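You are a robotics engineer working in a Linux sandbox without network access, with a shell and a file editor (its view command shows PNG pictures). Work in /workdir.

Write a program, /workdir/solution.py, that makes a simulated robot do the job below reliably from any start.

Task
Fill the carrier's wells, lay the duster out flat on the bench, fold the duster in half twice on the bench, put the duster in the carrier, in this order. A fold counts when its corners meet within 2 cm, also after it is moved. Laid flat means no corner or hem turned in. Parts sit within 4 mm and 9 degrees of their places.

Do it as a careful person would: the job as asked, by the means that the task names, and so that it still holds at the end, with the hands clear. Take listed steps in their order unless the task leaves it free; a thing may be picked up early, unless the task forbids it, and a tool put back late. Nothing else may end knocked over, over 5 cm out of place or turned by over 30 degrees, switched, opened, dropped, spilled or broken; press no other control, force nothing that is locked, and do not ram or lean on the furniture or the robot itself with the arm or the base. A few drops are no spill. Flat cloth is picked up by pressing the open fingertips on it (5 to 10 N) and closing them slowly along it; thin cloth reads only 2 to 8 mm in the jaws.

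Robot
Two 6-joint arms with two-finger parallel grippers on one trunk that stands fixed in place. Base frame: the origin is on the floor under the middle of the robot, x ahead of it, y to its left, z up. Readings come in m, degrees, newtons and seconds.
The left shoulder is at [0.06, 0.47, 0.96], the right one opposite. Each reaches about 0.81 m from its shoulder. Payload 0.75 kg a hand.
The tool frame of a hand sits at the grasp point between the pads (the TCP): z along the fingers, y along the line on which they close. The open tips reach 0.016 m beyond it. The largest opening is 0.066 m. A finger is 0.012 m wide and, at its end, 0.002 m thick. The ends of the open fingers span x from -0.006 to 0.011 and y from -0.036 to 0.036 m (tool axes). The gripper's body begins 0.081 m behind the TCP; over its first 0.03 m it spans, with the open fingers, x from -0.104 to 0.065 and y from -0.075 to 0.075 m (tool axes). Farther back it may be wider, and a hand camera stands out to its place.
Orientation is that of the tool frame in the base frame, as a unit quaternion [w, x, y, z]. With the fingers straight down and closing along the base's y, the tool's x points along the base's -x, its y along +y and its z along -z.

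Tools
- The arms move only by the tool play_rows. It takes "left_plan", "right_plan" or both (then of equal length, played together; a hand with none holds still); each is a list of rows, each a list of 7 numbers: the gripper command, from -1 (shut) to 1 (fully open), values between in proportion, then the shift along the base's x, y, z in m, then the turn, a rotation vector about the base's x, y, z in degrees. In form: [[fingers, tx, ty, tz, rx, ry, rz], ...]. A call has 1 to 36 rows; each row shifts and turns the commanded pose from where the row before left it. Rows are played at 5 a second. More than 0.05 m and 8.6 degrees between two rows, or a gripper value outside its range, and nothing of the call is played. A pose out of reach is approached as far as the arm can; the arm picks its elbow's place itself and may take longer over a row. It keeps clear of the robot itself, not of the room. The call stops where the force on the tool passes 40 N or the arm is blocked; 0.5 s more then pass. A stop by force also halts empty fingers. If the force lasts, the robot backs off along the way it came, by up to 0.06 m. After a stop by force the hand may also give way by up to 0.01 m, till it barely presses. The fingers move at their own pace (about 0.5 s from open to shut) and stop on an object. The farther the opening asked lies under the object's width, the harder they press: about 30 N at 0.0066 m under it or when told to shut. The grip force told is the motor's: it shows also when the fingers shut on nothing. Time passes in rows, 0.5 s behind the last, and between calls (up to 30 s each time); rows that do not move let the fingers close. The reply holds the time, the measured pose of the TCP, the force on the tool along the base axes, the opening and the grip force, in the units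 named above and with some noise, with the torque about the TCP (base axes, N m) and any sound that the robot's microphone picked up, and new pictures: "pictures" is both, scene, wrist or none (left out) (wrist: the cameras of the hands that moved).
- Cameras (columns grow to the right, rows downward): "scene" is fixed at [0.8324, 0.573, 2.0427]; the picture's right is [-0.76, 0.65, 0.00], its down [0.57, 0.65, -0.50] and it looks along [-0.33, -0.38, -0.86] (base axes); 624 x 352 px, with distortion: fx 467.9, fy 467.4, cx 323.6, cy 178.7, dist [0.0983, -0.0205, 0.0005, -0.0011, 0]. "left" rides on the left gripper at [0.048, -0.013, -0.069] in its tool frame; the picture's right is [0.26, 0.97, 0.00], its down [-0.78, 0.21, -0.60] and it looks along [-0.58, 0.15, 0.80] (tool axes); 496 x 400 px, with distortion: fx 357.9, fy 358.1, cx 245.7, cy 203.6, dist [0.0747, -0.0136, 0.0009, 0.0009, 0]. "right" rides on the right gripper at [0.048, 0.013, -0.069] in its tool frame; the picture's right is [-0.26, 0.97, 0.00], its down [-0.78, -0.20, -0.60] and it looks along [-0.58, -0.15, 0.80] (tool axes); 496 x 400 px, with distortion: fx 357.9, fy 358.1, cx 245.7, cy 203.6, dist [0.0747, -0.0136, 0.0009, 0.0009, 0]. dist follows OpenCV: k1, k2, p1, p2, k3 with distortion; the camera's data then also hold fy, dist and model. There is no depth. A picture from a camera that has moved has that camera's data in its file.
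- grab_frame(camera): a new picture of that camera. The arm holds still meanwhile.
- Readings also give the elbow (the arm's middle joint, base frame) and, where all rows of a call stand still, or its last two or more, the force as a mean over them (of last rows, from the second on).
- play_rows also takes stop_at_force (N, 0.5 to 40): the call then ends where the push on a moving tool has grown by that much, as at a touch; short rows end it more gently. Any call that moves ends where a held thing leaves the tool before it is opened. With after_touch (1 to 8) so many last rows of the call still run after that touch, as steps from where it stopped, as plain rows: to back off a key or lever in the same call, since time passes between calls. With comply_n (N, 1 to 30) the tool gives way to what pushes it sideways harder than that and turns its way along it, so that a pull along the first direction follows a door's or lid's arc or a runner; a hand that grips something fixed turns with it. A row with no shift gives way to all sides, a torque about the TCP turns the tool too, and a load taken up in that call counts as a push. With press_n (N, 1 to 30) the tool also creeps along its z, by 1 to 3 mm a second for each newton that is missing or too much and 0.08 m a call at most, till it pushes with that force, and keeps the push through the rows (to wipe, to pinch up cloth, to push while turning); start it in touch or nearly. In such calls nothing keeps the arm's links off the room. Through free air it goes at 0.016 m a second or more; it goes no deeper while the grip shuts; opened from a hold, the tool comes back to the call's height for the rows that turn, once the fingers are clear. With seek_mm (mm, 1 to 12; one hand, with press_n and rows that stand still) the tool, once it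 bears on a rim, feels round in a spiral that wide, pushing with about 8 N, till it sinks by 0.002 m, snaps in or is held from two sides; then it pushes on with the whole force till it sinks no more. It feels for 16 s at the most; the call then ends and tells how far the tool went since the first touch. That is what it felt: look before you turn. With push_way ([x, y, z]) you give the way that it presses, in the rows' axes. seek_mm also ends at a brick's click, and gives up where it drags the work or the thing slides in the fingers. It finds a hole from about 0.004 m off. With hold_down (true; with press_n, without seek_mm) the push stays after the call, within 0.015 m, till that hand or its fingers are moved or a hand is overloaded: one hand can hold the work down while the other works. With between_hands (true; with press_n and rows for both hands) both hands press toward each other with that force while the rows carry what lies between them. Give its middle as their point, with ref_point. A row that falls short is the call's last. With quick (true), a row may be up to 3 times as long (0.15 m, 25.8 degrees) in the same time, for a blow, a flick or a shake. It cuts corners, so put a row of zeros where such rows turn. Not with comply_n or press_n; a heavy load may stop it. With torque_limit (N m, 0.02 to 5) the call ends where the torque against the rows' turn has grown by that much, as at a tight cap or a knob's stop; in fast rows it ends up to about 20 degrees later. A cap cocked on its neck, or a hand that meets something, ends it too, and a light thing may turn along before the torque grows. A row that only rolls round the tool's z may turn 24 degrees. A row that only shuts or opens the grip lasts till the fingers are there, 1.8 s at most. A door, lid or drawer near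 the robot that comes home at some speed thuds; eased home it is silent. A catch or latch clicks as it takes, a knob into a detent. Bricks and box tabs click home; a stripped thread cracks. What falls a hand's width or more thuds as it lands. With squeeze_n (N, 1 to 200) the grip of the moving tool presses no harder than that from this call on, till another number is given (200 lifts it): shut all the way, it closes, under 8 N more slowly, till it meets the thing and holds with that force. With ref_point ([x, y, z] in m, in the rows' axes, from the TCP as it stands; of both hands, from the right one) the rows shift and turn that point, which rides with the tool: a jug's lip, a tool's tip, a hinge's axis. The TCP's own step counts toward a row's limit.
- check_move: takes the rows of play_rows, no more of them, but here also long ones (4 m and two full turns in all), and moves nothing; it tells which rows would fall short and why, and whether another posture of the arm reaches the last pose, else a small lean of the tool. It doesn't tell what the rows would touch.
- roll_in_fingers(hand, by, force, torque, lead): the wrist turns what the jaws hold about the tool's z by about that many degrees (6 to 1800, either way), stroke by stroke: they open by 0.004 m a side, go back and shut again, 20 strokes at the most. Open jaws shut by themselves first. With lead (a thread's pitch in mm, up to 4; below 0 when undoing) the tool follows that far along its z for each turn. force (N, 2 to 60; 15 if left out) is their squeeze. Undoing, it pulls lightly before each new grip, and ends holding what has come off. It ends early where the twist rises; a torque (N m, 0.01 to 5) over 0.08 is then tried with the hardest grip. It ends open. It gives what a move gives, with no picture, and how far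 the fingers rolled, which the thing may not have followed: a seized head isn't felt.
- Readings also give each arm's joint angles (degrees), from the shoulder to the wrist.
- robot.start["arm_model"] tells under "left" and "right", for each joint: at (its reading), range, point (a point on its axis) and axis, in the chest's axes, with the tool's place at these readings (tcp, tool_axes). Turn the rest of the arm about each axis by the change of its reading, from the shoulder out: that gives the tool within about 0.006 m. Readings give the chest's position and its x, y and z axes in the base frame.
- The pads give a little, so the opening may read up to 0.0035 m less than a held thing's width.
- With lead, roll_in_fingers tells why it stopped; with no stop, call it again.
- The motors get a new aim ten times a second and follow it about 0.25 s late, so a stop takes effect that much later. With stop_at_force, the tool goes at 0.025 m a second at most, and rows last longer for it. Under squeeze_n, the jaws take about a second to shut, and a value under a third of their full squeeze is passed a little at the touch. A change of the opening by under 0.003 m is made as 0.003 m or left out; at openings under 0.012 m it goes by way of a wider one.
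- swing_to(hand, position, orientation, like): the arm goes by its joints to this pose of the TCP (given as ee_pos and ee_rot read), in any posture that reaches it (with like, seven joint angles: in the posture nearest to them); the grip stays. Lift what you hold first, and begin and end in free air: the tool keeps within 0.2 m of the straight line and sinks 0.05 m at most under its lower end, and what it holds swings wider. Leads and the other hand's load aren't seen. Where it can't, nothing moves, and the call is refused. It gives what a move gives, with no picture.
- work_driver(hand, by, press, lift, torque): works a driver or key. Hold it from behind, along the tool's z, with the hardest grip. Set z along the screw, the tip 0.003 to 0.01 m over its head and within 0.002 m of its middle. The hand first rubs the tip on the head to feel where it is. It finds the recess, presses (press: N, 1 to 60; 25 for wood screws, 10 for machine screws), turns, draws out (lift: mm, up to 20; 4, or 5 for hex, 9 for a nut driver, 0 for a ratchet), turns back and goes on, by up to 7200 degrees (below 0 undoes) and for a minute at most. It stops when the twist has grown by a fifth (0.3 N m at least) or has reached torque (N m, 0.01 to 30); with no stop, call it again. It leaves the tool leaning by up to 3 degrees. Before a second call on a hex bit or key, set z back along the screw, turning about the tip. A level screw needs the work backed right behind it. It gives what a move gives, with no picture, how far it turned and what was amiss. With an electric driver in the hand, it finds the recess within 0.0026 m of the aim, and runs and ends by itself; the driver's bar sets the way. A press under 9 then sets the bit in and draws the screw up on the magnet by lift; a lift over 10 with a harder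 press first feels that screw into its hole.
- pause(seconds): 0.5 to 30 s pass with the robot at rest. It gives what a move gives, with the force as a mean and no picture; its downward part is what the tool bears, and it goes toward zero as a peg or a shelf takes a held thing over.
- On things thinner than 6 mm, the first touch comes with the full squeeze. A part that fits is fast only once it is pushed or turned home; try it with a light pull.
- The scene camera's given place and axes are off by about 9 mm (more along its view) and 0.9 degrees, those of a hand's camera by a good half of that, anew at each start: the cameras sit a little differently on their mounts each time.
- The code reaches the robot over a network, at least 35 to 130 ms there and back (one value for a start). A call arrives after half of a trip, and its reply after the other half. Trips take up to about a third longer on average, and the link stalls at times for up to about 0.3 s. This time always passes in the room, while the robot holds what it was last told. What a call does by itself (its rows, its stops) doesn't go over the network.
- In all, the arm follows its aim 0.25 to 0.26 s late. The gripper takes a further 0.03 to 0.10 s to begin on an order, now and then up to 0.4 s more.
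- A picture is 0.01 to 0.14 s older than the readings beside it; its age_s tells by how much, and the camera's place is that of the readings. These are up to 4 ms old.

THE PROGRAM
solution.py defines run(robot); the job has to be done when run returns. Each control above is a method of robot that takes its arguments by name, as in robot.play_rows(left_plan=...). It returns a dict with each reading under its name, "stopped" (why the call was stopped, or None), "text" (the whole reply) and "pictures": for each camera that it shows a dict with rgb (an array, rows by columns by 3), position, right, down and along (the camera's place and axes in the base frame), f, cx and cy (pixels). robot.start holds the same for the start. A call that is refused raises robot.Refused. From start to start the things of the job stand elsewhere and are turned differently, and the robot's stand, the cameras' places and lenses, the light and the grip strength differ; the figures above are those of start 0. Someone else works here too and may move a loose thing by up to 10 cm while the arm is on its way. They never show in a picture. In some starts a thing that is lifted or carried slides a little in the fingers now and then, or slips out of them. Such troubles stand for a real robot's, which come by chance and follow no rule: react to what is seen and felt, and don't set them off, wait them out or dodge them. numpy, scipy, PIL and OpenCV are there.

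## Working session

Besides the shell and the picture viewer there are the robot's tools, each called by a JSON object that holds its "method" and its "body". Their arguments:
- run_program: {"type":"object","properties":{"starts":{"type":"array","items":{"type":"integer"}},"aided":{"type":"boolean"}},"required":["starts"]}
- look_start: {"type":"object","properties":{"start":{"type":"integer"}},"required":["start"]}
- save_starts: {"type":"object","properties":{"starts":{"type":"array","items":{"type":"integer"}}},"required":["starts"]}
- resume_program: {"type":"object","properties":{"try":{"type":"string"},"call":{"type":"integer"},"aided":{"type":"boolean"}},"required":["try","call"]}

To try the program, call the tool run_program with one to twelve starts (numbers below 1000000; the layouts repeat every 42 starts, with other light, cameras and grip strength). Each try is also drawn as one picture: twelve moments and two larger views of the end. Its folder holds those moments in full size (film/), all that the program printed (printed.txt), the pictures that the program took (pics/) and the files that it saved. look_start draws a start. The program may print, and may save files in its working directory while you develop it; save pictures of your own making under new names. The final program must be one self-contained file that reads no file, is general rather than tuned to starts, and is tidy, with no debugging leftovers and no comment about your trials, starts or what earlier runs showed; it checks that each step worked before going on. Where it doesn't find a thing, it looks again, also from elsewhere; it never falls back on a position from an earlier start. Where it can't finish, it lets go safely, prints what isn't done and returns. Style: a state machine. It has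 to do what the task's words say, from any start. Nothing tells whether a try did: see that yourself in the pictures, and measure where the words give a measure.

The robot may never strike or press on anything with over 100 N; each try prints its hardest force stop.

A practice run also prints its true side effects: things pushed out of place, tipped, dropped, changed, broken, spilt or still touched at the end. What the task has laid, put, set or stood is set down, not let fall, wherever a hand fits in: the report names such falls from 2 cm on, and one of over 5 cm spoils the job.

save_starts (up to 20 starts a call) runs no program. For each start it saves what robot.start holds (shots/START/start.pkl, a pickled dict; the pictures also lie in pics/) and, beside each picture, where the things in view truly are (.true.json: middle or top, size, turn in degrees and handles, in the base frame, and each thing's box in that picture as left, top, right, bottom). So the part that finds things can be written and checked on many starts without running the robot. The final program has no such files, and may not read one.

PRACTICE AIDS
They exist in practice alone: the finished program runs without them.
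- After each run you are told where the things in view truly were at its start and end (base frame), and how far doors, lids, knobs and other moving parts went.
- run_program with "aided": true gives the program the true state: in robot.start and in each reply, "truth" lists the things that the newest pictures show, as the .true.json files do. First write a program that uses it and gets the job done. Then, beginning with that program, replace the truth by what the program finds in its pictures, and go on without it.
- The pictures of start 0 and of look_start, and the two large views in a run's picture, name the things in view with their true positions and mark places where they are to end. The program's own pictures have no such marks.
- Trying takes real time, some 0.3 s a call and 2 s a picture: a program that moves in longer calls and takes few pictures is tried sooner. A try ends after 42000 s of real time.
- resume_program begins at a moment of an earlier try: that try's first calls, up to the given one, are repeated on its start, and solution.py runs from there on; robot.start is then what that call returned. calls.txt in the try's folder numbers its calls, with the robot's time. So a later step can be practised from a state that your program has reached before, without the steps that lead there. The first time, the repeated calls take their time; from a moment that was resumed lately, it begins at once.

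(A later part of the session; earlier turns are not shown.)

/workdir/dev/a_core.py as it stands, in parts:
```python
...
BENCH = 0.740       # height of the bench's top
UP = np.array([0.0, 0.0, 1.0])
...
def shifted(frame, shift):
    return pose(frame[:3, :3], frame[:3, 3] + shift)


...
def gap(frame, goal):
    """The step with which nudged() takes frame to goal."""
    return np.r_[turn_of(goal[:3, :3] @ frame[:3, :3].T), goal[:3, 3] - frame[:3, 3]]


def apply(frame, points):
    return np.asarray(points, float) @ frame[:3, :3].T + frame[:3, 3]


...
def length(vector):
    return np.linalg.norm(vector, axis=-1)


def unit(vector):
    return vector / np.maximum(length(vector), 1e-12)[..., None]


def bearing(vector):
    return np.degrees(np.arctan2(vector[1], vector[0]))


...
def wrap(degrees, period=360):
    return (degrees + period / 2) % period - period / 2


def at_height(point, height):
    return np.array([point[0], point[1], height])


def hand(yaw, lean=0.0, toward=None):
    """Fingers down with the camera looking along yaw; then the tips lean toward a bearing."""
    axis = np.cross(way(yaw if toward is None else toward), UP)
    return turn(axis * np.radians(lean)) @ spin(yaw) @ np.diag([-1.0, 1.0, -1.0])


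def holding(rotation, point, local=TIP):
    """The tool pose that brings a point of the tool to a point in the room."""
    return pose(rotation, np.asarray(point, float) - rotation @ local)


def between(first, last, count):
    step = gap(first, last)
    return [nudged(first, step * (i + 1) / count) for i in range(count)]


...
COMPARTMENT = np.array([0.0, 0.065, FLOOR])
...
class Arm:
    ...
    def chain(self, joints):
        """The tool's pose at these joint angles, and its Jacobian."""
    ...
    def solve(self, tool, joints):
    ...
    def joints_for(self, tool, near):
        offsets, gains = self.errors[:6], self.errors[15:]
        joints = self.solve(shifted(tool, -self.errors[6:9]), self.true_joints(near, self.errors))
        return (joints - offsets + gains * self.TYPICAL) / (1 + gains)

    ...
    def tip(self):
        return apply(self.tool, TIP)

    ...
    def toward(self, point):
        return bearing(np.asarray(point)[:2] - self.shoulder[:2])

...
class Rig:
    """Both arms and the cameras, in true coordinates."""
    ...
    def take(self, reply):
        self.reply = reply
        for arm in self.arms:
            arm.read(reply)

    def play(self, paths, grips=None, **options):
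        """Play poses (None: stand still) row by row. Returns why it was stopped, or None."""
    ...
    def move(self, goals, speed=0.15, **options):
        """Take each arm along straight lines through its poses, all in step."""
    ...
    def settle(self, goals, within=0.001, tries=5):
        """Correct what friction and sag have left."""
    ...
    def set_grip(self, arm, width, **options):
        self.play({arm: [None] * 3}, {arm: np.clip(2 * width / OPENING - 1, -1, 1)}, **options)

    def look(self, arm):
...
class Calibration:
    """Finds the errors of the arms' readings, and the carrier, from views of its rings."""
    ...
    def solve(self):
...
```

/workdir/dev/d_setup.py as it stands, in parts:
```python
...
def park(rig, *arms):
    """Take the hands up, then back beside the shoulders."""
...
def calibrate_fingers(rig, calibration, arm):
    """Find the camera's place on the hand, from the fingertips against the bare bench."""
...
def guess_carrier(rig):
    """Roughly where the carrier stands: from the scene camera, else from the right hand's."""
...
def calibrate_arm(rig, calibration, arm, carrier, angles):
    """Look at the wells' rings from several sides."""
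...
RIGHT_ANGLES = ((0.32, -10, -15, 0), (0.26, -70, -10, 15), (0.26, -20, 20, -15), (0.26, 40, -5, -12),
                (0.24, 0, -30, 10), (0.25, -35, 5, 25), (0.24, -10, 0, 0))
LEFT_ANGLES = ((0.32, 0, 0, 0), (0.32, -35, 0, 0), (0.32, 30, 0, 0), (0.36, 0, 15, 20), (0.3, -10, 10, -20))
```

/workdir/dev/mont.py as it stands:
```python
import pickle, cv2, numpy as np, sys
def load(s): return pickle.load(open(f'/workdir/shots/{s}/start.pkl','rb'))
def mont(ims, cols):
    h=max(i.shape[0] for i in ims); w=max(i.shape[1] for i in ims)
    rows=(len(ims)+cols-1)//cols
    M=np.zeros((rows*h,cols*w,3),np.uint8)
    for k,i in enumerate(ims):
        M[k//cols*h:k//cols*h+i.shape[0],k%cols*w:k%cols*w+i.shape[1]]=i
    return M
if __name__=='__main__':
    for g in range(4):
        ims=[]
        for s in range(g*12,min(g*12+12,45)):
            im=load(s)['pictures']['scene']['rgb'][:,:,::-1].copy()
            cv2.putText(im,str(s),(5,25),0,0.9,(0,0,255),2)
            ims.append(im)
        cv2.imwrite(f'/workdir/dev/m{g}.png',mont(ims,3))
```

```bash
cd /workdir; cat dev/d_setup.py; cat dev/devutil.py; cat dev/mp.py; cat solution.py
```

```text
from a_core import *


# ---------------------------------------------------------------- getting ready

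def park(rig, *arms):
    """Take the hands up, then back beside the shoulders."""
    goals = {}
    for arm in arms:
        side = np.sign(arm.shoulder[1])
        rest = pose(hand(10 * side), (arm.shoulder[0] + 0.27, arm.shoulder[1] + 0.06 * side, BENCH + 0.27))
        lifted = shifted(arm.tool, UP * max(0.0, BENCH + 0.2 - arm.tool[2, 3]))
        while arm.stretch(lifted) > 0.97:
            lifted = shifted(lifted, -0.01 * way(arm.toward(lifted[:3, 3])))
        goals[arm] = [lifted, rest]
    rig.move(goals, speed=0.2)


def viewpoint(arm, point, distance, yaw=0.0, lean=0.0, sway=0.0, floor=BENCH + 0.15, spot=(0.0, -0.1)):
    """A pose within reach that shows the point, as near as may be to the one asked for."""
    toward = arm.toward(point)
    for more in range(0, 70, 4):
        for sign in (1, -1):
            for farther in (0.0, 0.04, 0.08, 0.12, 0.18):
                rotation = turn(way(toward) * np.radians(sway)) @ hand(toward + yaw, lean + sign * more, toward)
                tool = arm.aiming(rotation, point, distance + farther, spot)
                if tool[2, 3] > floor and rotation[2, 2] < -0.6 and arm.reaches(tool):
                    return tool
    raise Setback("no pose shows that place")


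def calibrate_fingers(rig, calibration, arm):
    """Find the camera's place on the hand, from the fingertips against the bare bench."""
    side = np.sign(arm.shoulder[1])
    for x, y, yaw in ((0.55, 0.1, 0), (0.56, 0.25, -20), (0.5, 0.0, -40), (0.5, 0.4, 0), (0.55, 0.0, 20)):
        place = (x, y * side + (0.0 if side > 0 else -0.2), BENCH + 0.19)
        tool = pose(hand(arm.toward(place) + yaw * side, 12), place)
        if arm.reaches(tool):
            rig.move({arm: tool}, speed=0.2)
            if calibration.add_fingertips(arm, rig.look(arm)):
                return
    raise Setback("the fingertips are not seen")


def guess_carrier(rig):
    """Roughly where the carrier stands: from the scene camera, else from the right hand's."""
    low, high = (0.15, -0.8), (0.85, 0.5)
    carrier, score = search_carrier(rig.look_scene(), low, high, range(-180, 180, 4))
    if score > 8:
        return carrier
    for x, y in ((0.4, -0.35), (0.4, -0.15), (0.4, -0.55), (0.6, -0.35), (0.6, -0.1), (0.4, 0.05)):
        rig.move({rig.right: viewpoint(rig.right, (x, y, BENCH), 0.42, lean=-15)}, speed=0.2)
        carrier, score = search_carrier(rig.look(rig.right), low, high, range(-180, 180, 4))
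        if score > 9.5:
            return carrier
    raise Setback("the carrier is not found")


def calibrate_arm(rig, calibration, arm, carrier, angles):
    """Look at the wells' rings from several sides."""
    seen = 0
    for distance, yaw, lean, sway in angles:
        if calibration.place is not None:
            carrier = calibration.carrier
        middle, heading = apply(carrier, WELLS_MIDDLE), bearing(carrier[:3, 0])
        rig.move({arm: viewpoint(arm, middle, distance, yaw, lean, sway, spot=(0.0, -0.15))}, speed=0.2)
        seen += calibration.add_rings(arm, rig.look(arm), middle - 0.22, middle + 0.22, heading + np.arange(-12, 13, 4))
    if seen < 3:
        raise Setback("the wells' rings are not seen")


RIGHT_ANGLES = ((0.32, -10, -15, 0), (0.26, -70, -10, 15), (0.26, -20, 20, -15), (0.26, 40, -5, -12),
                (0.24, 0, -30, 10), (0.25, -35, 5, 25), (0.24, -10, 0, 0))
LEFT_ANGLES = ((0.32, 0, 0, 0), (0.32, -35, 0, 0), (0.32, 30, 0, 0), (0.36, 0, 15, 20), (0.3, -10, 10, -20))
import sys, pickle, time
from a_core import *
np.set_printoptions(precision=4,suppress=True,linewidth=200)
def quiet():
    sys.stdout=open('log.txt','w',buffering=1)
def truth_of(reply):
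    return {t['name']:t for t in reply.get('truth',[])}
def pack(view):
    import copy
    v=copy.copy(view); v.rgb=view.rgb.astype(np.uint8); return v
def unpack(v):
    v.rgb=v.rgb.astype(np.float32); return v
import sys, cv2, glob, os
sys.path.insert(0,'/workdir/dev')
from mont import mont
# usage: mp.py cols scale files...
cols=int(sys.argv[1]); sc=float(sys.argv[2]); ims=[]
for f in sys.argv[3:]:
    im=cv2.imread(f); im=cv2.resize(im,None,fx=sc,fy=sc,interpolation=cv2.INTER_AREA if sc<1 else cv2.INTER_CUBIC)
    cv2.putText(im,os.path.basename(f)[:-4],(3,14),0,0.5,(0,0,255),1); ims.append(im)
cv2.imwrite('/workdir/dev/v.png',mont(ims,cols))
import sys; sys.path.insert(0,'/workdir/dev')
from devutil import *
from d_setup import *
def run(robot):
    quiet()
    rig=Rig(robot); R=rig.right; out=[]
    for P in (pose(hand(0,10),(0.42,-0.33,0.87)),pose(hand(10,10),(0.6,-0.3,0.92))):
        rig.move({R:P})
        q0=R.joints.copy(); q=q0.copy(); cmd=R.chain(q)[0]; S=[]
        for a in [0.3]*6+[-0.3]*12+[0.3]*6+[2,-2,-2,2,0.1,0.1,0.1,-0.5,-0.1,-0.1,-0.1,-0.1,-0.1,-0.1,0,0]:
            q=q+np.radians(a)*np.array([1,1,-1,1,1,1]); n=R.chain(q)[0]; s=gap(cmd,n); cmd=n
            rig.take(robot.play_rows(right_plan=[[1.,*map(float,s[3:]),*map(float,np.degrees(s[:3]))],[1.,0,0,0,0,0,0]]))
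            S.append(np.degrees(np.r_[q-q0,R.joints-q0]))
        out.append(S)
    pickle.dump(np.array(out),open('log.pkl','wb'))
```

```bash
cd /workdir; python3 dev/mp.py 2 1.3 start0/pics/000_scene.png start0/pics/000_left.png start0/pics/000_right.png; ls runs/008_start1 runs/008_start1/pics | head -70; cat shots/0/pics/000_scene.true.json | head -c 3500
```

```text
runs/008_start1:
calls.txt
film
film.png
log.pkl
log.txt
pics
printed.txt
solution.py

runs/008_start1/pics:
000_left.json
000_left.png
000_right.json
000_right.png
000_scene.json
000_scene.png
002_scene.json
002_scene.png
005_right.json
005_right.png
007_right.json
007_right.png
010_right.json
010_right.png
012_right.json
012_right.png
015_right.json
015_right.png
018_right.json
018_right.png
020_right.json
020_right.png
023_right.json
023_right.png
025_right.json
025_right.png
028_right.json
028_right.png
030_right.json
030_right.png
036_right.json
036_right.png
041_right.json
041_right.png
049_right.json
049_right.png
057_right.json
057_right.png
066_right.json
066_right.png
074_right.json
074_right.png
078_left.json
078_left.png
081_left.json
081_left.png
083_left.json
083_left.png
086_left.json
086_left.png
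089_left.json
089_left.png
091_left.json
091_left.png
094_left.json
094_left.png
096_left.json
096_left.png
099_left.json
{"time_s": 0.0, "things": [{"name": "screen spray", "centre": [0.606, -0.273, 0.796], "size": [0.035, 0.035, 0.105], "yaw": -85.0, "tilt": 0, "foot_top_z": [0.744, 0.849], "box": [196, 146, 213, 171]}, {"name": "contact cleaner", "centre": [0.595, -0.143, 0.791], "size": [0.041, 0.041, 0.095], "yaw": -85.0, "tilt": 0, "foot_top_z": [0.744, 0.839], "box": [222, 171, 240, 197]}, {"name": "dusting brush", "centre": [0.585, -0.019, 0.784], "size": [0.029, 0.029, 0.08], "yaw": -85.0, "tilt": 0, "foot_top_z": [0.744, 0.824], "box": [253, 201, 266, 221]}, {"name": "heat paste", "centre": [0.612, -0.338, 0.767], "size": [0.048, 0.048, 0.046], "yaw": -85.0, "tilt": 0, "foot_top_z": [0.744, 0.79], "box": [184, 142, 199, 162]}, {"name": "solder dispenser", "centre": [0.601, -0.208, 0.775], "size": [0.023, 0.023, 0.062], "yaw": -85.0, "tilt": 0, "foot_top_z": [0.744, 0.806], "box": [213, 167, 222, 182]}, {"name": "fuse pack", "centre": [0.59, -0.079, 0.77], "size": [0.042, 0.022, 0.052], "yaw": -85.0, "tilt": 0, "foot_top_z": [0.744, 0.796], "box": [238, 191, 254, 211]}, {"name": "duster", "centre": [0.475, 0.264, 0.761], "corners": [[0.609, 0.233, 0.741], [0.502, 0.373, 0.742], [0.395, 0.253, 0.744], [0.4, 0.195, 0.761]], "top_z": 0.809, "own_corners": [[0.448, 0.268, 0.741], [0.4, 0.195, 0.761], [0.602, 0.248, 0.741], [0.502, 0.373, 0.742]], "lies_open": 0.24, "box": [309, 225, 377, 295]}, {"name": "bench", "top": [0.594, -0.098, 0.74], "size": [1.31, 0.675], "yaw": -85.0}, {"name": "carrier", "top": [0.409, -0.129, 0.744], "size": [0.22, 0.216], "yaw": -85.0}, {"name": "folded blue t-shirt", "centre": [0.522, -0.591, 0.769], "size": [0.286, 0.372, 0.02], "yaw":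 -84.0, "tilt": 0, "foot_top_z": [0.76, 0.779], "box": [113, 43, 236, 138]}, {"name": "folded blue t-shirt", "centre": [0.529, -0.597, 0.749], "size": [0.286, 0.372, 0.02], "yaw": -87.0, "tilt": 0, "foot_top_z": [0.736, 0.762], "box": [143, 47, 237, 139]}]}
```

View /workdir/dev/v.png

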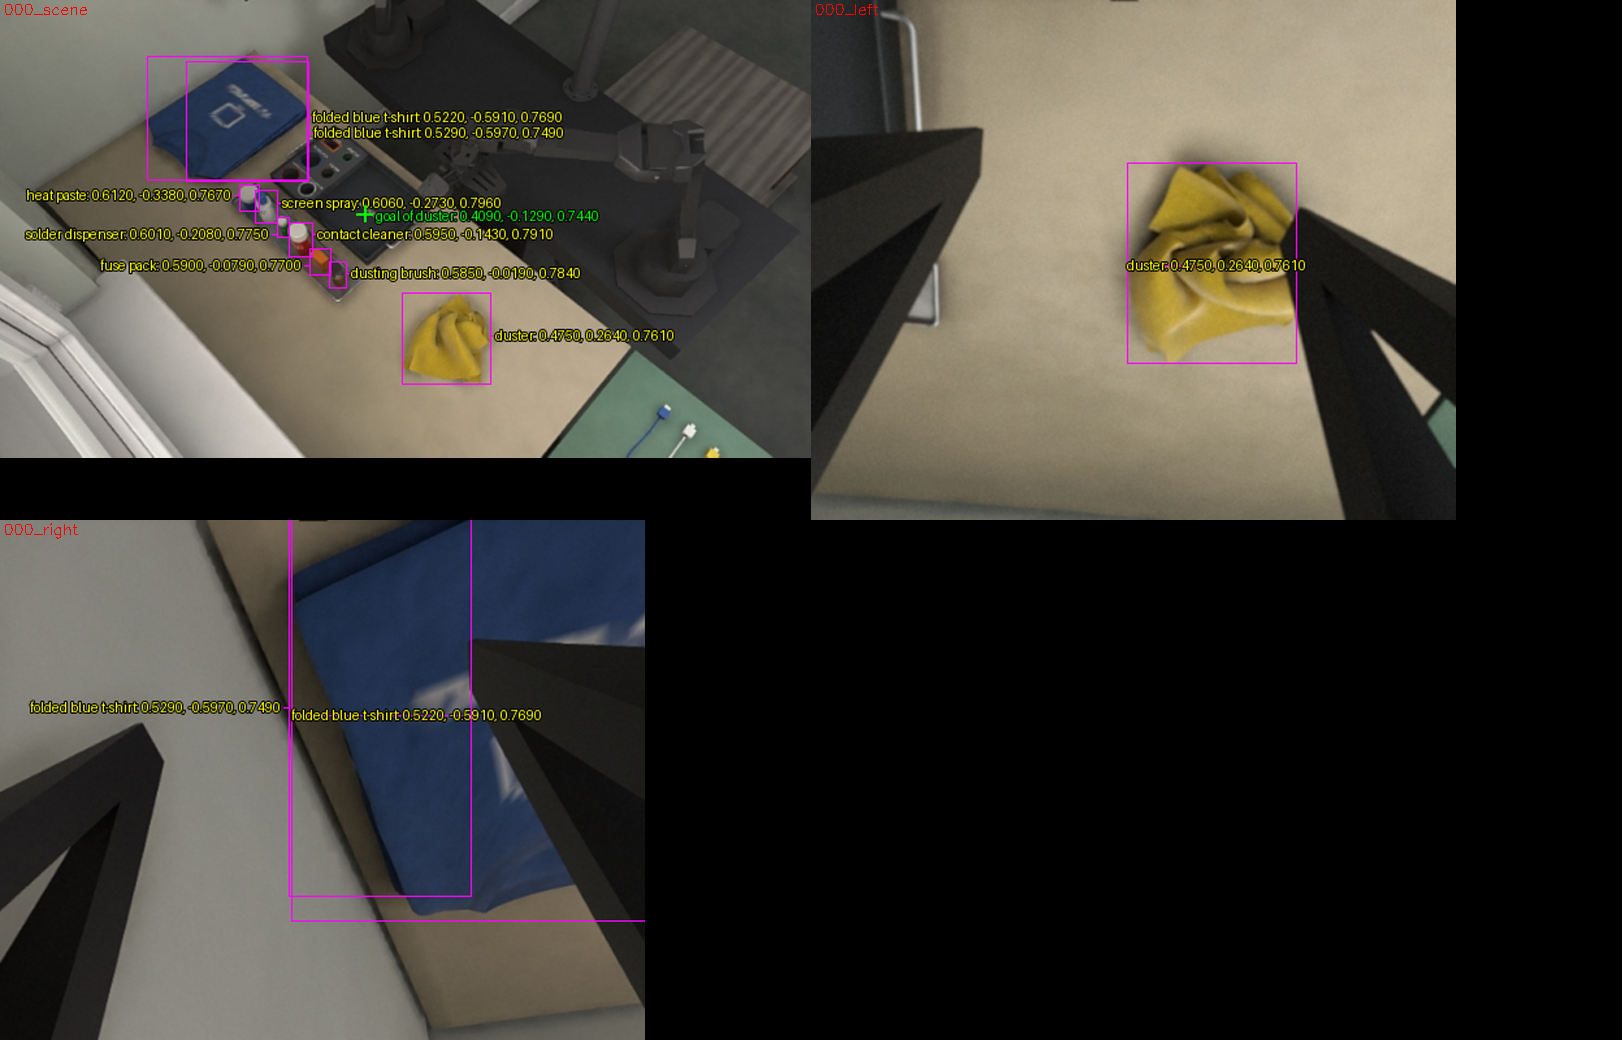

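```bash
cd /workdir; cat > dev/devutil.py <<'EOF'
import sys, pickle, time, os, copy
from a_core import *
np.set_printoptions(precision=4,suppress=True,linewidth=200)
def quiet():
    sys.stdout=open('log.txt','w',buffering=1)
def truth_of(reply):
    return {t['name']:t for t in reply.get('truth',[])}
def pack(view):
    v=copy.copy(view); v.rgb=view.rgb.astype(np.uint8); return v
def unpack(v):
    v.rgb=v.rgb.astype(np.float32); return v
class Proxy:
    """counts calls; logs them"""
    def __init__(self,robot,n=0):
        self._r=robot; self.n=n; self.start=robot.start; self.Refused=robot.Refused; self.last=None; self.verbose=False
    def __getattr__(self,name):
        if name.startswith('_'): raise AttributeError(name)
        f=getattr(self._r,name)
        def g(**k):
            self.n+=1
            r=f(**k); self.last=r
            if self.verbose or r.get('stopped'): print('   #%d'%self.n,name,'t=%.1f'%r.get('time',0),'stopped:',r.get('stopped'))
            return r
        return g
def save(name,rig,*more):
    rob=rig.robot; rig.robot=None; rep=rig.reply; rig.reply={k:v for k,v in rep.items() if k!='pictures'}
    os.makedirs('/workdir/ck',exist_ok=True)
    pickle.dump((rob.n,os.path.basename(os.getcwd()),rig,more),open('/workdir/ck/%s.pkl'%name,'wb'))
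    rig.robot=rob; rig.reply=rep
    print('CHECKPOINT',name,'try',os.path.basename(os.getcwd()),'call',rob.n,file=sys.__stdout__); print('CHECKPOINT',name,rob.n)
def load(name,robot):
    n,_,rig,more=pickle.load(open('/workdir/ck/%s.pkl'%name,'rb'))
    rig.robot=Proxy(robot,n)
    return (rig,)+more
def duster(rig,say=''):
    r=rig.robot.grab_frame(camera='scene'); d=truth_of(r).get('duster')
    if d: print(say,'#%d'%rig.robot.n,'open',d['lies_open'],'top',d['top_z'],'own',d['own_corners'],{k:v for k,v in d.items() if k not in('name','centre','corners','top_z','own_corners','lies_open','box')})
    return d
EOF
cat > solution.py <<'EOF'
import sys; sys.path.insert(0,'/workdir/dev')
from devutil import *
from d_setup import *
def run(robot):
    quiet()
    robot=Proxy(robot)
    rig=Rig(robot); R=rig.right; L=rig.left; cal=Calibration(rig)
    park(rig,L,R)
    c=guess_carrier(rig)
    calibrate_fingers(rig,cal,R); calibrate_arm(rig,cal,R,c,RIGHT_ANGLES); park(rig,R)
    calibrate_fingers(rig,cal,L); calibrate_arm(rig,cal,L,c,LEFT_ANGLES); park(rig,L)
    d=duster(rig)
    print(cal.place, truth_of(robot.last)['carrier'], apply(cal.carrier,COMPARTMENT))
    save('cal_'+os.getcwd().split('start')[-1],rig,cal)
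EOF
```

```text
(no output)
```

{"method": "run_program", "body": {"starts": [1], "aided": true}}

```text
start 1: the program ran to its end; ended at 86 s after 33 calls; force stops 0; side effects: none; picture: runs/010_start1/film.png
truly, at the start (base frame, m): screen spray middle [0.57, -0.365, 0.796], turned -93.0 degrees; contact cleaner middle [0.578, -0.236, 0.791], turned -93.0 degrees; dusting brush middle [0.585, -0.111, 0.784], turned -93.0 degrees; heat paste middle [0.566, -0.43, 0.767], turned -93.0 degrees; solder dispenser middle [0.574, -0.3, 0.775], turned -93.0 degrees; fuse pack middle [0.581, -0.171, 0.77], turned -93.0 degrees; duster middle [0.51, 0.17, 0.761], its own corners [[0.484, 0.178, 0.741], [0.426, 0.112, 0.761], [0.634, 0.136, 0.741], [0.552, 0.273, 0.742]], 24% lying open; bench top [0.577, -0.206, 0.74], turned -93.0 degrees; carrier top [0.389, -0.21, 0.744], turned -93.0 degrees; house-call carrier middle [0.385, -0.275, 0.757], turned -93.0 degrees; long steel tray middle [0.576, -0.27, 0.746], turned -93.0 degrees; folded blue t-shirt middle [0.436, -0.683, 0.769], turned -92.0 degrees; folded blue t-shirt middle [0.442, -0.691, 0.749], turned -95.0 degrees
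truly, at the end (base frame, m): screen spray middle [0.57, -0.365, 0.796], turned -93.0 degrees; contact cleaner middle [0.578, -0.236, 0.791], turned -93.0 degrees; dusting brush middle [0.585, -0.111, 0.784], turned -93.0 degrees; heat paste middle [0.566, -0.43, 0.767], turned -93.0 degrees; solder dispenser middle [0.574, -0.3, 0.775], turned -93.0 degrees; fuse pack middle [0.581, -0.171, 0.77], turned -93.0 degrees; duster middle [0.51, 0.17, 0.761], its own corners [[0.484, 0.178, 0.741], [0.426, 0.112, 0.761], [0.634, 0.136, 0.741], [0.552, 0.273, 0.742]], 24% lying open; bench top [0.577, -0.206, 0.74], turned -93.0 degrees; carrier top [0.389, -0.21, 0.744], turned -93.0 degrees; blue plug middle [0.354, 0.593, 0.746], turned -93.0 degrees; white plug middle [0.354, 0.648, 0.746], turned -93.0 degrees; folded blue t-shirt middle [0.436, -0.683, 0.769], turned -92.0 degrees; blue lead middle [0.485, 0.584, 0.743]; yellow plug middle [0.366, 0.703, 0.746], turned -93.0 degrees; folded blue t-shirt middle [0.442, -0.691, 0.749], turned -95.0 degrees; house-call carrier middle [0.385, -0.275, 0.757], turned -93.0 degrees
CHECKPOINT cal_1 try 010_start1 call 33
```

```bash
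cd /workdir; cat runs/010_start1/log.txt; tail -5 runs/010_start1/calls.txt | cut -c1-300
cat > solution.py <<'EOF'
import sys; sys.path.insert(0,'/workdir/dev')
from devutil import *
from d_setup import *
def st(rig,arm,s):
    print(s,'#%d'%rig.robot.n,'t=%.1f'%rig.reply['time'],'tip',arm.tip,'F',arm.force,'w',arm.width,rig.reply['stopped'],flush=True)
def run(robot):
    quiet()
    rig,cal=load('cal_1',robot); L=rig.left; R=rig.right
    d=duster(rig); T=truth_of(rig.robot.last)
    off=apply(cal.carrier,COMPARTMENT)-T['carrier']['top']; off[2]=0; print(off)
    c=np.array(d['own_corners'][3])+off; mid=np.array(d['centre'])+off
    inward=unit(at_height(mid-c,0)); p=at_height(c+0.025*inward,BENCH)
    yaw=L.toward(p); print(yaw,bearing(inward))
    yaw=yaw+wrap(bearing(inward)+90-yaw,180)
    rot=hand(yaw)
    rig.move({L:holding(rot,p+UP*0.1)}); rig.look(L)
    rig.set_grip(L,0.04)
    rig.move({L:holding(rot,p+UP*0.02)}); rig.settle({L:holding(rot,p+UP*0.02)}); st(rig,L,'hover'); rig.look(L)
    rig.play({L:[None]*15},press_n=7); st(rig,L,'press'); print(rig.reply['text']); 
    rig.play({L:[None]*12},{L:np.linspace(L.grip,-1,12)},press_n=7); st(rig,L,'shut'); print(rig.reply['text'])
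    rig.look(L)
    rig.move({L:holding(rot,p+UP*0.05)},speed=0.08); st(rig,L,'up'); rig.look(L); duster(rig)
    rig.move({L:holding(rot,p+UP*0.2)},speed=0.12); st(rig,L,'up'); rig.look(L); duster(rig)
    rig.move({L:holding(hand(yaw,30,L.toward(p)),p+UP*0.48)},speed=0.12); st(rig,L,'up'); rig.look(L); duster(rig)
    rig.robot.pause(seconds=2); duster(rig)
    save('hang1',rig,cal)
EOF
```

```text
 #33 open 0.24 top 0.809 own [[0.484, 0.178, 0.741], [0.426, 0.112, 0.761], [0.634, 0.136, 0.741], [0.552, 0.273, 0.742]] {}
[ 0.3771 -0.2807 -0.0704] {'name': 'carrier', 'top': [0.389, -0.21, 0.744], 'size': [0.22, 0.216], 'yaw': -93.0} [ 0.3816 -0.2159  0.744 ]
CHECKPOINT cal_1 33
29 75.3 s play_rows
30 79.0 s play_rows
31 79.8 s play_rows
32 85.9 s play_rows
33 86.0 s grab_frame
```

{"method": "resume_program", "body": {"try": "010_start1", "call": 33, "aided": true}}

```text
start 1: the program ran to its end; ended at 119 s after 25 calls; force stops 0; side effects: hc cloth is still touched; picture: runs/011_start1/film.png
truly, at the start (base frame, m): screen spray middle [0.57, -0.365, 0.796], turned -93.0 degrees; contact cleaner middle [0.578, -0.236, 0.791], turned -93.0 degrees; dusting brush middle [0.585, -0.111, 0.784], turned -93.0 degrees; heat paste middle [0.566, -0.43, 0.767], turned -93.0 degrees; solder dispenser middle [0.574, -0.3, 0.775], turned -93.0 degrees; fuse pack middle [0.581, -0.171, 0.77], turned -93.0 degrees; duster middle [0.51, 0.17, 0.761], its own corners [[0.484, 0.178, 0.741], [0.426, 0.112, 0.761], [0.634, 0.136, 0.741], [0.552, 0.273, 0.742]], 24% lying open; bench top [0.577, -0.206, 0.74], turned -93.0 degrees; carrier top [0.389, -0.21, 0.744], turned -93.0 degrees; house-call carrier middle [0.385, -0.275, 0.757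], turned -93.0 degrees; long steel tray middle [0.576, -0.27, 0.746], turned -93.0 degrees; folded blue t-shirt middle [0.436, -0.683, 0.769], turned -92.0 degrees; folded blue t-shirt middle [0.442, -0.691, 0.749], turned -95.0 degrees
truly, at the end (base frame, m): screen spray middle [0.57, -0.365, 0.796], turned -93.0 degrees; contact cleaner middle [0.578, -0.236, 0.791], turned -93.0 degrees; dusting brush middle [0.585, -0.111, 0.784], turned -93.0 degrees; heat paste middle [0.566, -0.43, 0.767], turned -93.0 degrees; solder dispenser middle [0.574, -0.3, 0.775], turned -93.0 degrees; fuse pack middle [0.581, -0.171, 0.77], turned -93.0 degrees; duster middle [0.568, 0.227, 1.032], its own corners [[0.62, 0.23, 0.877], [0.582, 0.179, 0.845], [0.573, 0.28, 1.046], [0.543, 0.278, 1.147]], 12% lying open; carrier top [0.389, -0.21, 0.744], turned -93.0 degrees; folded blue t-shirt middle [0.436, -0.683, 0.769], turned -92.0 degrees; folded blue t-shirt middle [0.442, -0.691, 0.749], turned -95.0 degrees; house-call carrier middle [0.385, -0.275, 0.757], turned -93.0 degrees; long steel tray middle [0.576, -0.27, 0.746], turned -93.0 degrees
CHECKPOINT hang1 try 011_start1 call 58
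```

```bash
cd /workdir; cat runs/011_start1/log.txt; ls runs/011_start1/pics | grep png; python3 dev/mp.py 4 0.85 $(ls runs/011_start1/pics/*.png | tail -12)
```

```text
 #34 open 0.24 top 0.809 own [[0.484, 0.178, 0.741], [0.426, 0.112, 0.761], [0.634, 0.136, 0.741], [0.552, 0.273, 0.742]] {}
[-0.0074 -0.0059  0.    ]
-25.45027457479583 -112.18401334526999
hover #43 t=97.6 tip [0.5331 0.245  0.7576] F [-0.3  0.3 -2.9] w 0.0401 None
press #45 t=102.0 tip [0.5408 0.2414 0.7481] F [-3.42  1.76  4.77] w 0.0401 None
time: 102.0
left_ee_pos: [0.5464, 0.25, 0.758]
left_ee_rot: [0.007, 0.208, 0.978, 0.005]
left_ft_force: [-5.2, 1.9, 9.7]
left_mean force: [-3.42, 1.76, 4.77]
left_wrist_torque: [-0.13, 0.13, -0.03]
left_gripper_width: 0.0401
left_grasp_force: 0.1
left_joint angles: [24.6, 50.6, 0.0, 68.6, -0.9, 60.1, 1.0]
left_elbow: [0.3049, 0.358, 1.104]
right_ee_pos: [0.3503, -0.5261, 1.0083]
right_ee_rot: [0.028, 0.072, 0.997, 0.019]
right_ft_force: [-3.7, 1.7, -1.9]
right_mean force: [-3.76, 0.86, -2.17]
right_wrist_torque: [-0.03, -0.16, -0.04]
right_gripper_width: 0.066
right_grasp_force: 0.1
right_joint angles: [-12.6, -12.9, 0.0, 114.0, 2.7, 76.0, -5.1]
right_elbow: [0.0521, -0.468, 1.2661]
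left joints allow a turn about the tool's z of: [170.0, -170.0]
chest position: [-0.0002, 0.0001, 0.9597]
chest axes: [[1.0, 0.0, 0.0002], [0.0, 1.0, 0.0001], [-0.0002, -0.0001, 1.0]]
shut #46 t=107.0 tip [0.5417 0.2351 0.748 ] F [-1.97 -0.04  8.44] w 0.0034 None
time: 107.0
left_ee_pos: [0.5472, 0.2437, 0.7579]
left_ee_rot: [0.013, 0.21, 0.978, 0.004]
left_ft_force: [1.5, -2.0, 7.8]
left_mean force: [-1.97, -0.04, 8.44]
left_wrist_torque: [-0.03, 0.23, 0.0]
left_gripper_width: 0.0034
left_grasp_force: 13.9
left_joint angles: [25.2, 50.8, 0.0, 68.2, -0.9, 59.6, 1.4]
left_elbow: [0.3039, 0.355, 1.103]
right_ee_pos: [0.3503, -0.5261, 1.0083]
right_ee_rot: [0.028, 0.072, 0.997, 0.019]
right_ft_force: [-3.1, 0.9, -3.1]
right_mean force: [-3.57, 0.99, -2.16]
right_wrist_torque: [-0.03, -0.14, 0.0]
right_gripper_width: 0.066
right_grasp_force: 0.0
right_joint angles: [-12.7, -12.9, 0.0, 114.0, 2.7, 76.0, -5.1]
right_elbow: [0.0521, -0.468, 1.2661]
left joints allow a turn about the tool's z of: [170.0, -170.0]
chest position: [-0.0002, -0.0, 0.9597]
chest axes: [[1.0, 0.0, 0.0002], [0.0, 1.0, 0.0001], [-0.0002, -0.0001, 1.0]]
up #48 t=109.0 tip [0.5307 0.2503 0.7722] F [ 5.9 -3.  -2.2] w 0.0031 None
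 #50 open 0.25 top 0.802 own [[0.484, 0.178, 0.741], [0.431, 0.109, 0.762], [0.651, 0.167, 0.741], [0.562, 0.291, 0.745]] {}
up #51 t=111.9 tip [0.5379 0.2454 0.9377] F [ 0.4 -0.1 -2.8] w 0.0031 None
 #53 open 0.19 top 0.954 own [[0.486, 0.179, 0.741], [0.434, 0.119, 0.765], [0.564, 0.299, 0.798], [0.549, 0.294, 0.912]] {}
up #54 t=115.4 tip [0.5427 0.2405 1.1764] F [-3.1  1.4 -1. ] w 0.0031 None
 #56 open 0.12 top 1.203 own [[0.617, 0.241, 0.877], [0.585, 0.179, 0.845], [0.572, 0.28, 1.046], [0.542, 0.278, 1.147]] {}
 #58 open 0.12 top 1.203 own [[0.62, 0.23, 0.877], [0.582, 0.179, 0.845], [0.573, 0.28, 1.046], [0.543, 0.278, 1.147]] {}
CHECKPOINT hang1 58
046_scene.png
047_scene.png
049_left.png
059_left.png
063_left.png
066_left.png
067_scene.png
069_left.png
070_scene.png
072_left.png
073_scene.png
075_scene.png
```

View /workdir/dev/v.png

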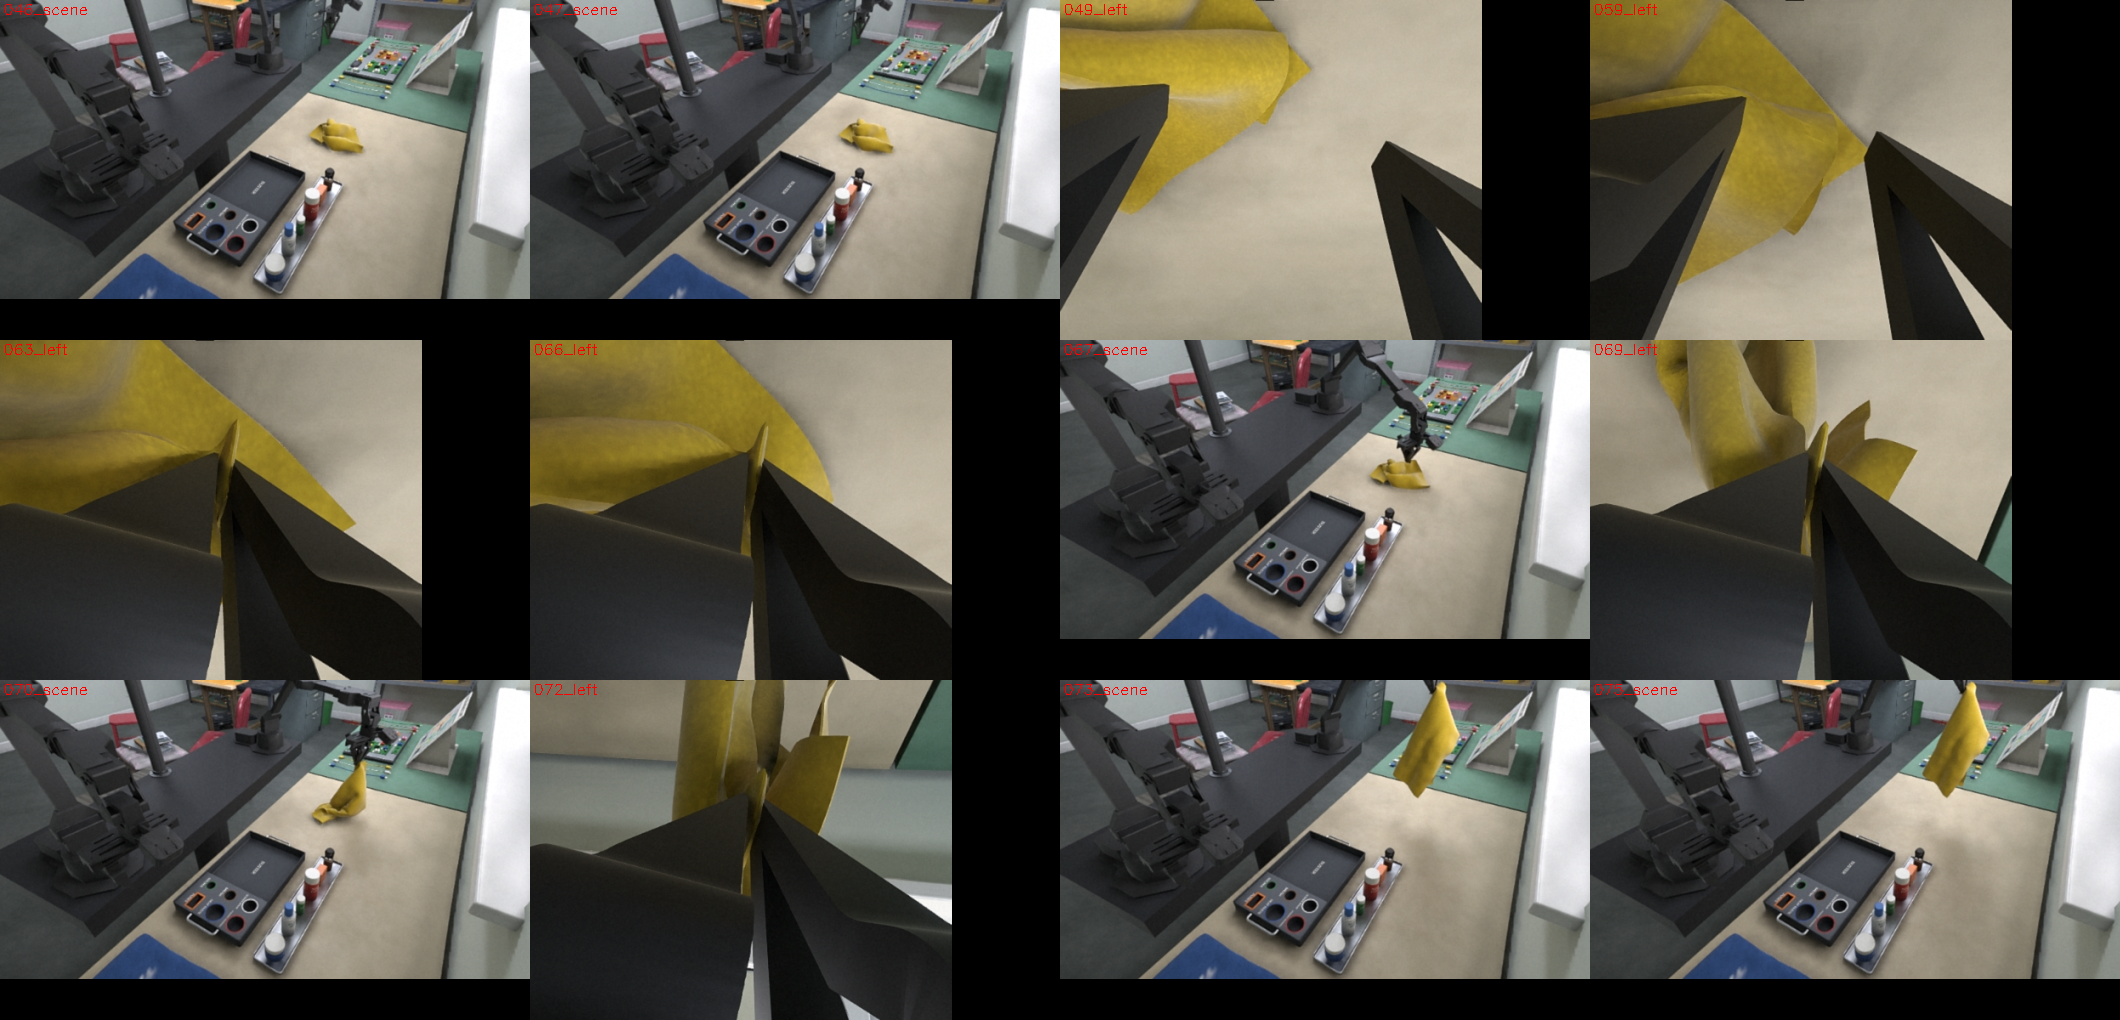

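```bash
cd /workdir; cat > solution.py <<'EOF'
import sys; sys.path.insert(0,'/workdir/dev')
from devutil import *
from d_setup import *
def run(robot):
    quiet()
    rig,cal=load('cal_1',robot); L=rig.left; R=rig.right; rb=rig.robot
    out=[]
    # exact command tracking from a stop
    def row(cmd,n,extra=1,**k):
        rows=[]; 
        s=gap(cmd,n); m=int(np.ceil(max(length(s[3:])/0.03,length(s[:3])/np.radians(6),1e-3)))
        c=cmd
        for g in between(cmd,n,m):
            s=gap(c,g); c=g; rows.append([0.,*map(float,s[3:]),*map(float,np.degrees(s[:3]))])
        rig.take(rb.play_rows(left_plan=rows+[[0.,0,0,0,0,0,0]]*extra,**k))
        return n
    def rec(tag,cmd):
        r=rig.reply
        out.append((tag,L.solve(cmd,L.joints),L.joints.copy(),np.array(r['left_ft_force']),np.array(r['left_wrist_torque']),L.force.copy(),L.tip.copy()))
    rig.move({L:holding(hand(-20),(0.36,0.36,0.77))})
    rig.play({L:between(L.tool,shifted(L.tool,-UP*0.08),16)},stop_at_force=10); print(rig.reply['text'])
    cmd=L.chain(L.joints)[0]
    rig.take(rb.pause(seconds=1)); rec('stop',cmd)
    for k,(p,lean) in enumerate((((0.36,0.36),0),((0.62,0.38),10),((0.4,0.02),25))):
        cmd=row(cmd,shifted(cmd,UP*0.14)); rec('up',cmd)
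        g=L.chain(L.joints_for(holding(hand(L.toward(p),lean),(*p,0.87)),L.joints))[0]
        cmd=row(cmd,g); rec('over',cmd)
        cmd=row(cmd,shifted(cmd,-UP*0.11)); rec('low',cmd)
        for i in range(11):
            cmd=row(cmd,shifted(cmd,-UP*0.004)); rec('dn%d'%k,cmd)
        for i in range(8):
            cmd=row(cmd,shifted(cmd,UP*0.004)); rec('up%d'%k,cmd)
    pickle.dump((out,L),open('log.pkl','wb'))
EOF
```

```text
(no output)
```

{"method": "resume_program", "body": {"try": "010_start1", "call": 33, "aided": true}}

```text
start 1: the program ran to its end; ended at 166 s after 69 calls; force stops 2, the hardest at 42 N; side effects: none; picture: runs/012_start1/film.png
truly, at the start (base frame, m): screen spray middle [0.57, -0.365, 0.796], turned -93.0 degrees; contact cleaner middle [0.578, -0.236, 0.791], turned -93.0 degrees; dusting brush middle [0.585, -0.111, 0.784], turned -93.0 degrees; heat paste middle [0.566, -0.43, 0.767], turned -93.0 degrees; solder dispenser middle [0.574, -0.3, 0.775], turned -93.0 degrees; fuse pack middle [0.581, -0.171, 0.77], turned -93.0 degrees; duster middle [0.51, 0.17, 0.761], its own corners [[0.484, 0.178, 0.741], [0.426, 0.112, 0.761], [0.634, 0.136, 0.741], [0.552, 0.273, 0.742]], 24% lying open; bench top [0.577, -0.206, 0.74], turned -93.0 degrees; carrier top [0.389, -0.21, 0.744], turned -93.0 degrees; house-call carrier middle [0.385, -0.275, 0.757], turned -93.0 degrees; long steel tray middle [0.576, -0.27, 0.746], turned -93.0 degrees; folded blue t-shirt middle [0.436, -0.683, 0.769], turned -92.0 degrees; folded blue t-shirt middle [0.442, -0.691, 0.749], turned -95.0 degrees
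truly, at the end (base frame, m): screen spray middle [0.57, -0.365, 0.796], turned -93.0 degrees; contact cleaner middle [0.578, -0.236, 0.791], turned -93.0 degrees; dusting brush middle [0.585, -0.111, 0.784], turned -93.0 degrees; heat paste middle [0.566, -0.43, 0.767], turned -93.0 degrees; solder dispenser middle [0.574, -0.3, 0.775], turned -93.0 degrees; fuse pack middle [0.581, -0.171, 0.77], turned -93.0 degrees; duster middle [0.51, 0.17, 0.761], its own corners [[0.484, 0.178, 0.741], [0.426, 0.112, 0.761], [0.634, 0.136, 0.741], [0.552, 0.273, 0.742]], 24% lying open; carrier top [0.389, -0.21, 0.744], turned -93.0 degrees; folded blue t-shirt middle [0.436, -0.683, 0.769], turned -92.0 degrees; folded blue t-shirt middle [0.442, -0.691, 0.749], turned -95.0 degrees; house-call carrier middle [0.385, -0.275, 0.757], turned -93.0 degrees; long steel tray middle [0.576, -0.27, 0.746], turned -93.0 degrees
```

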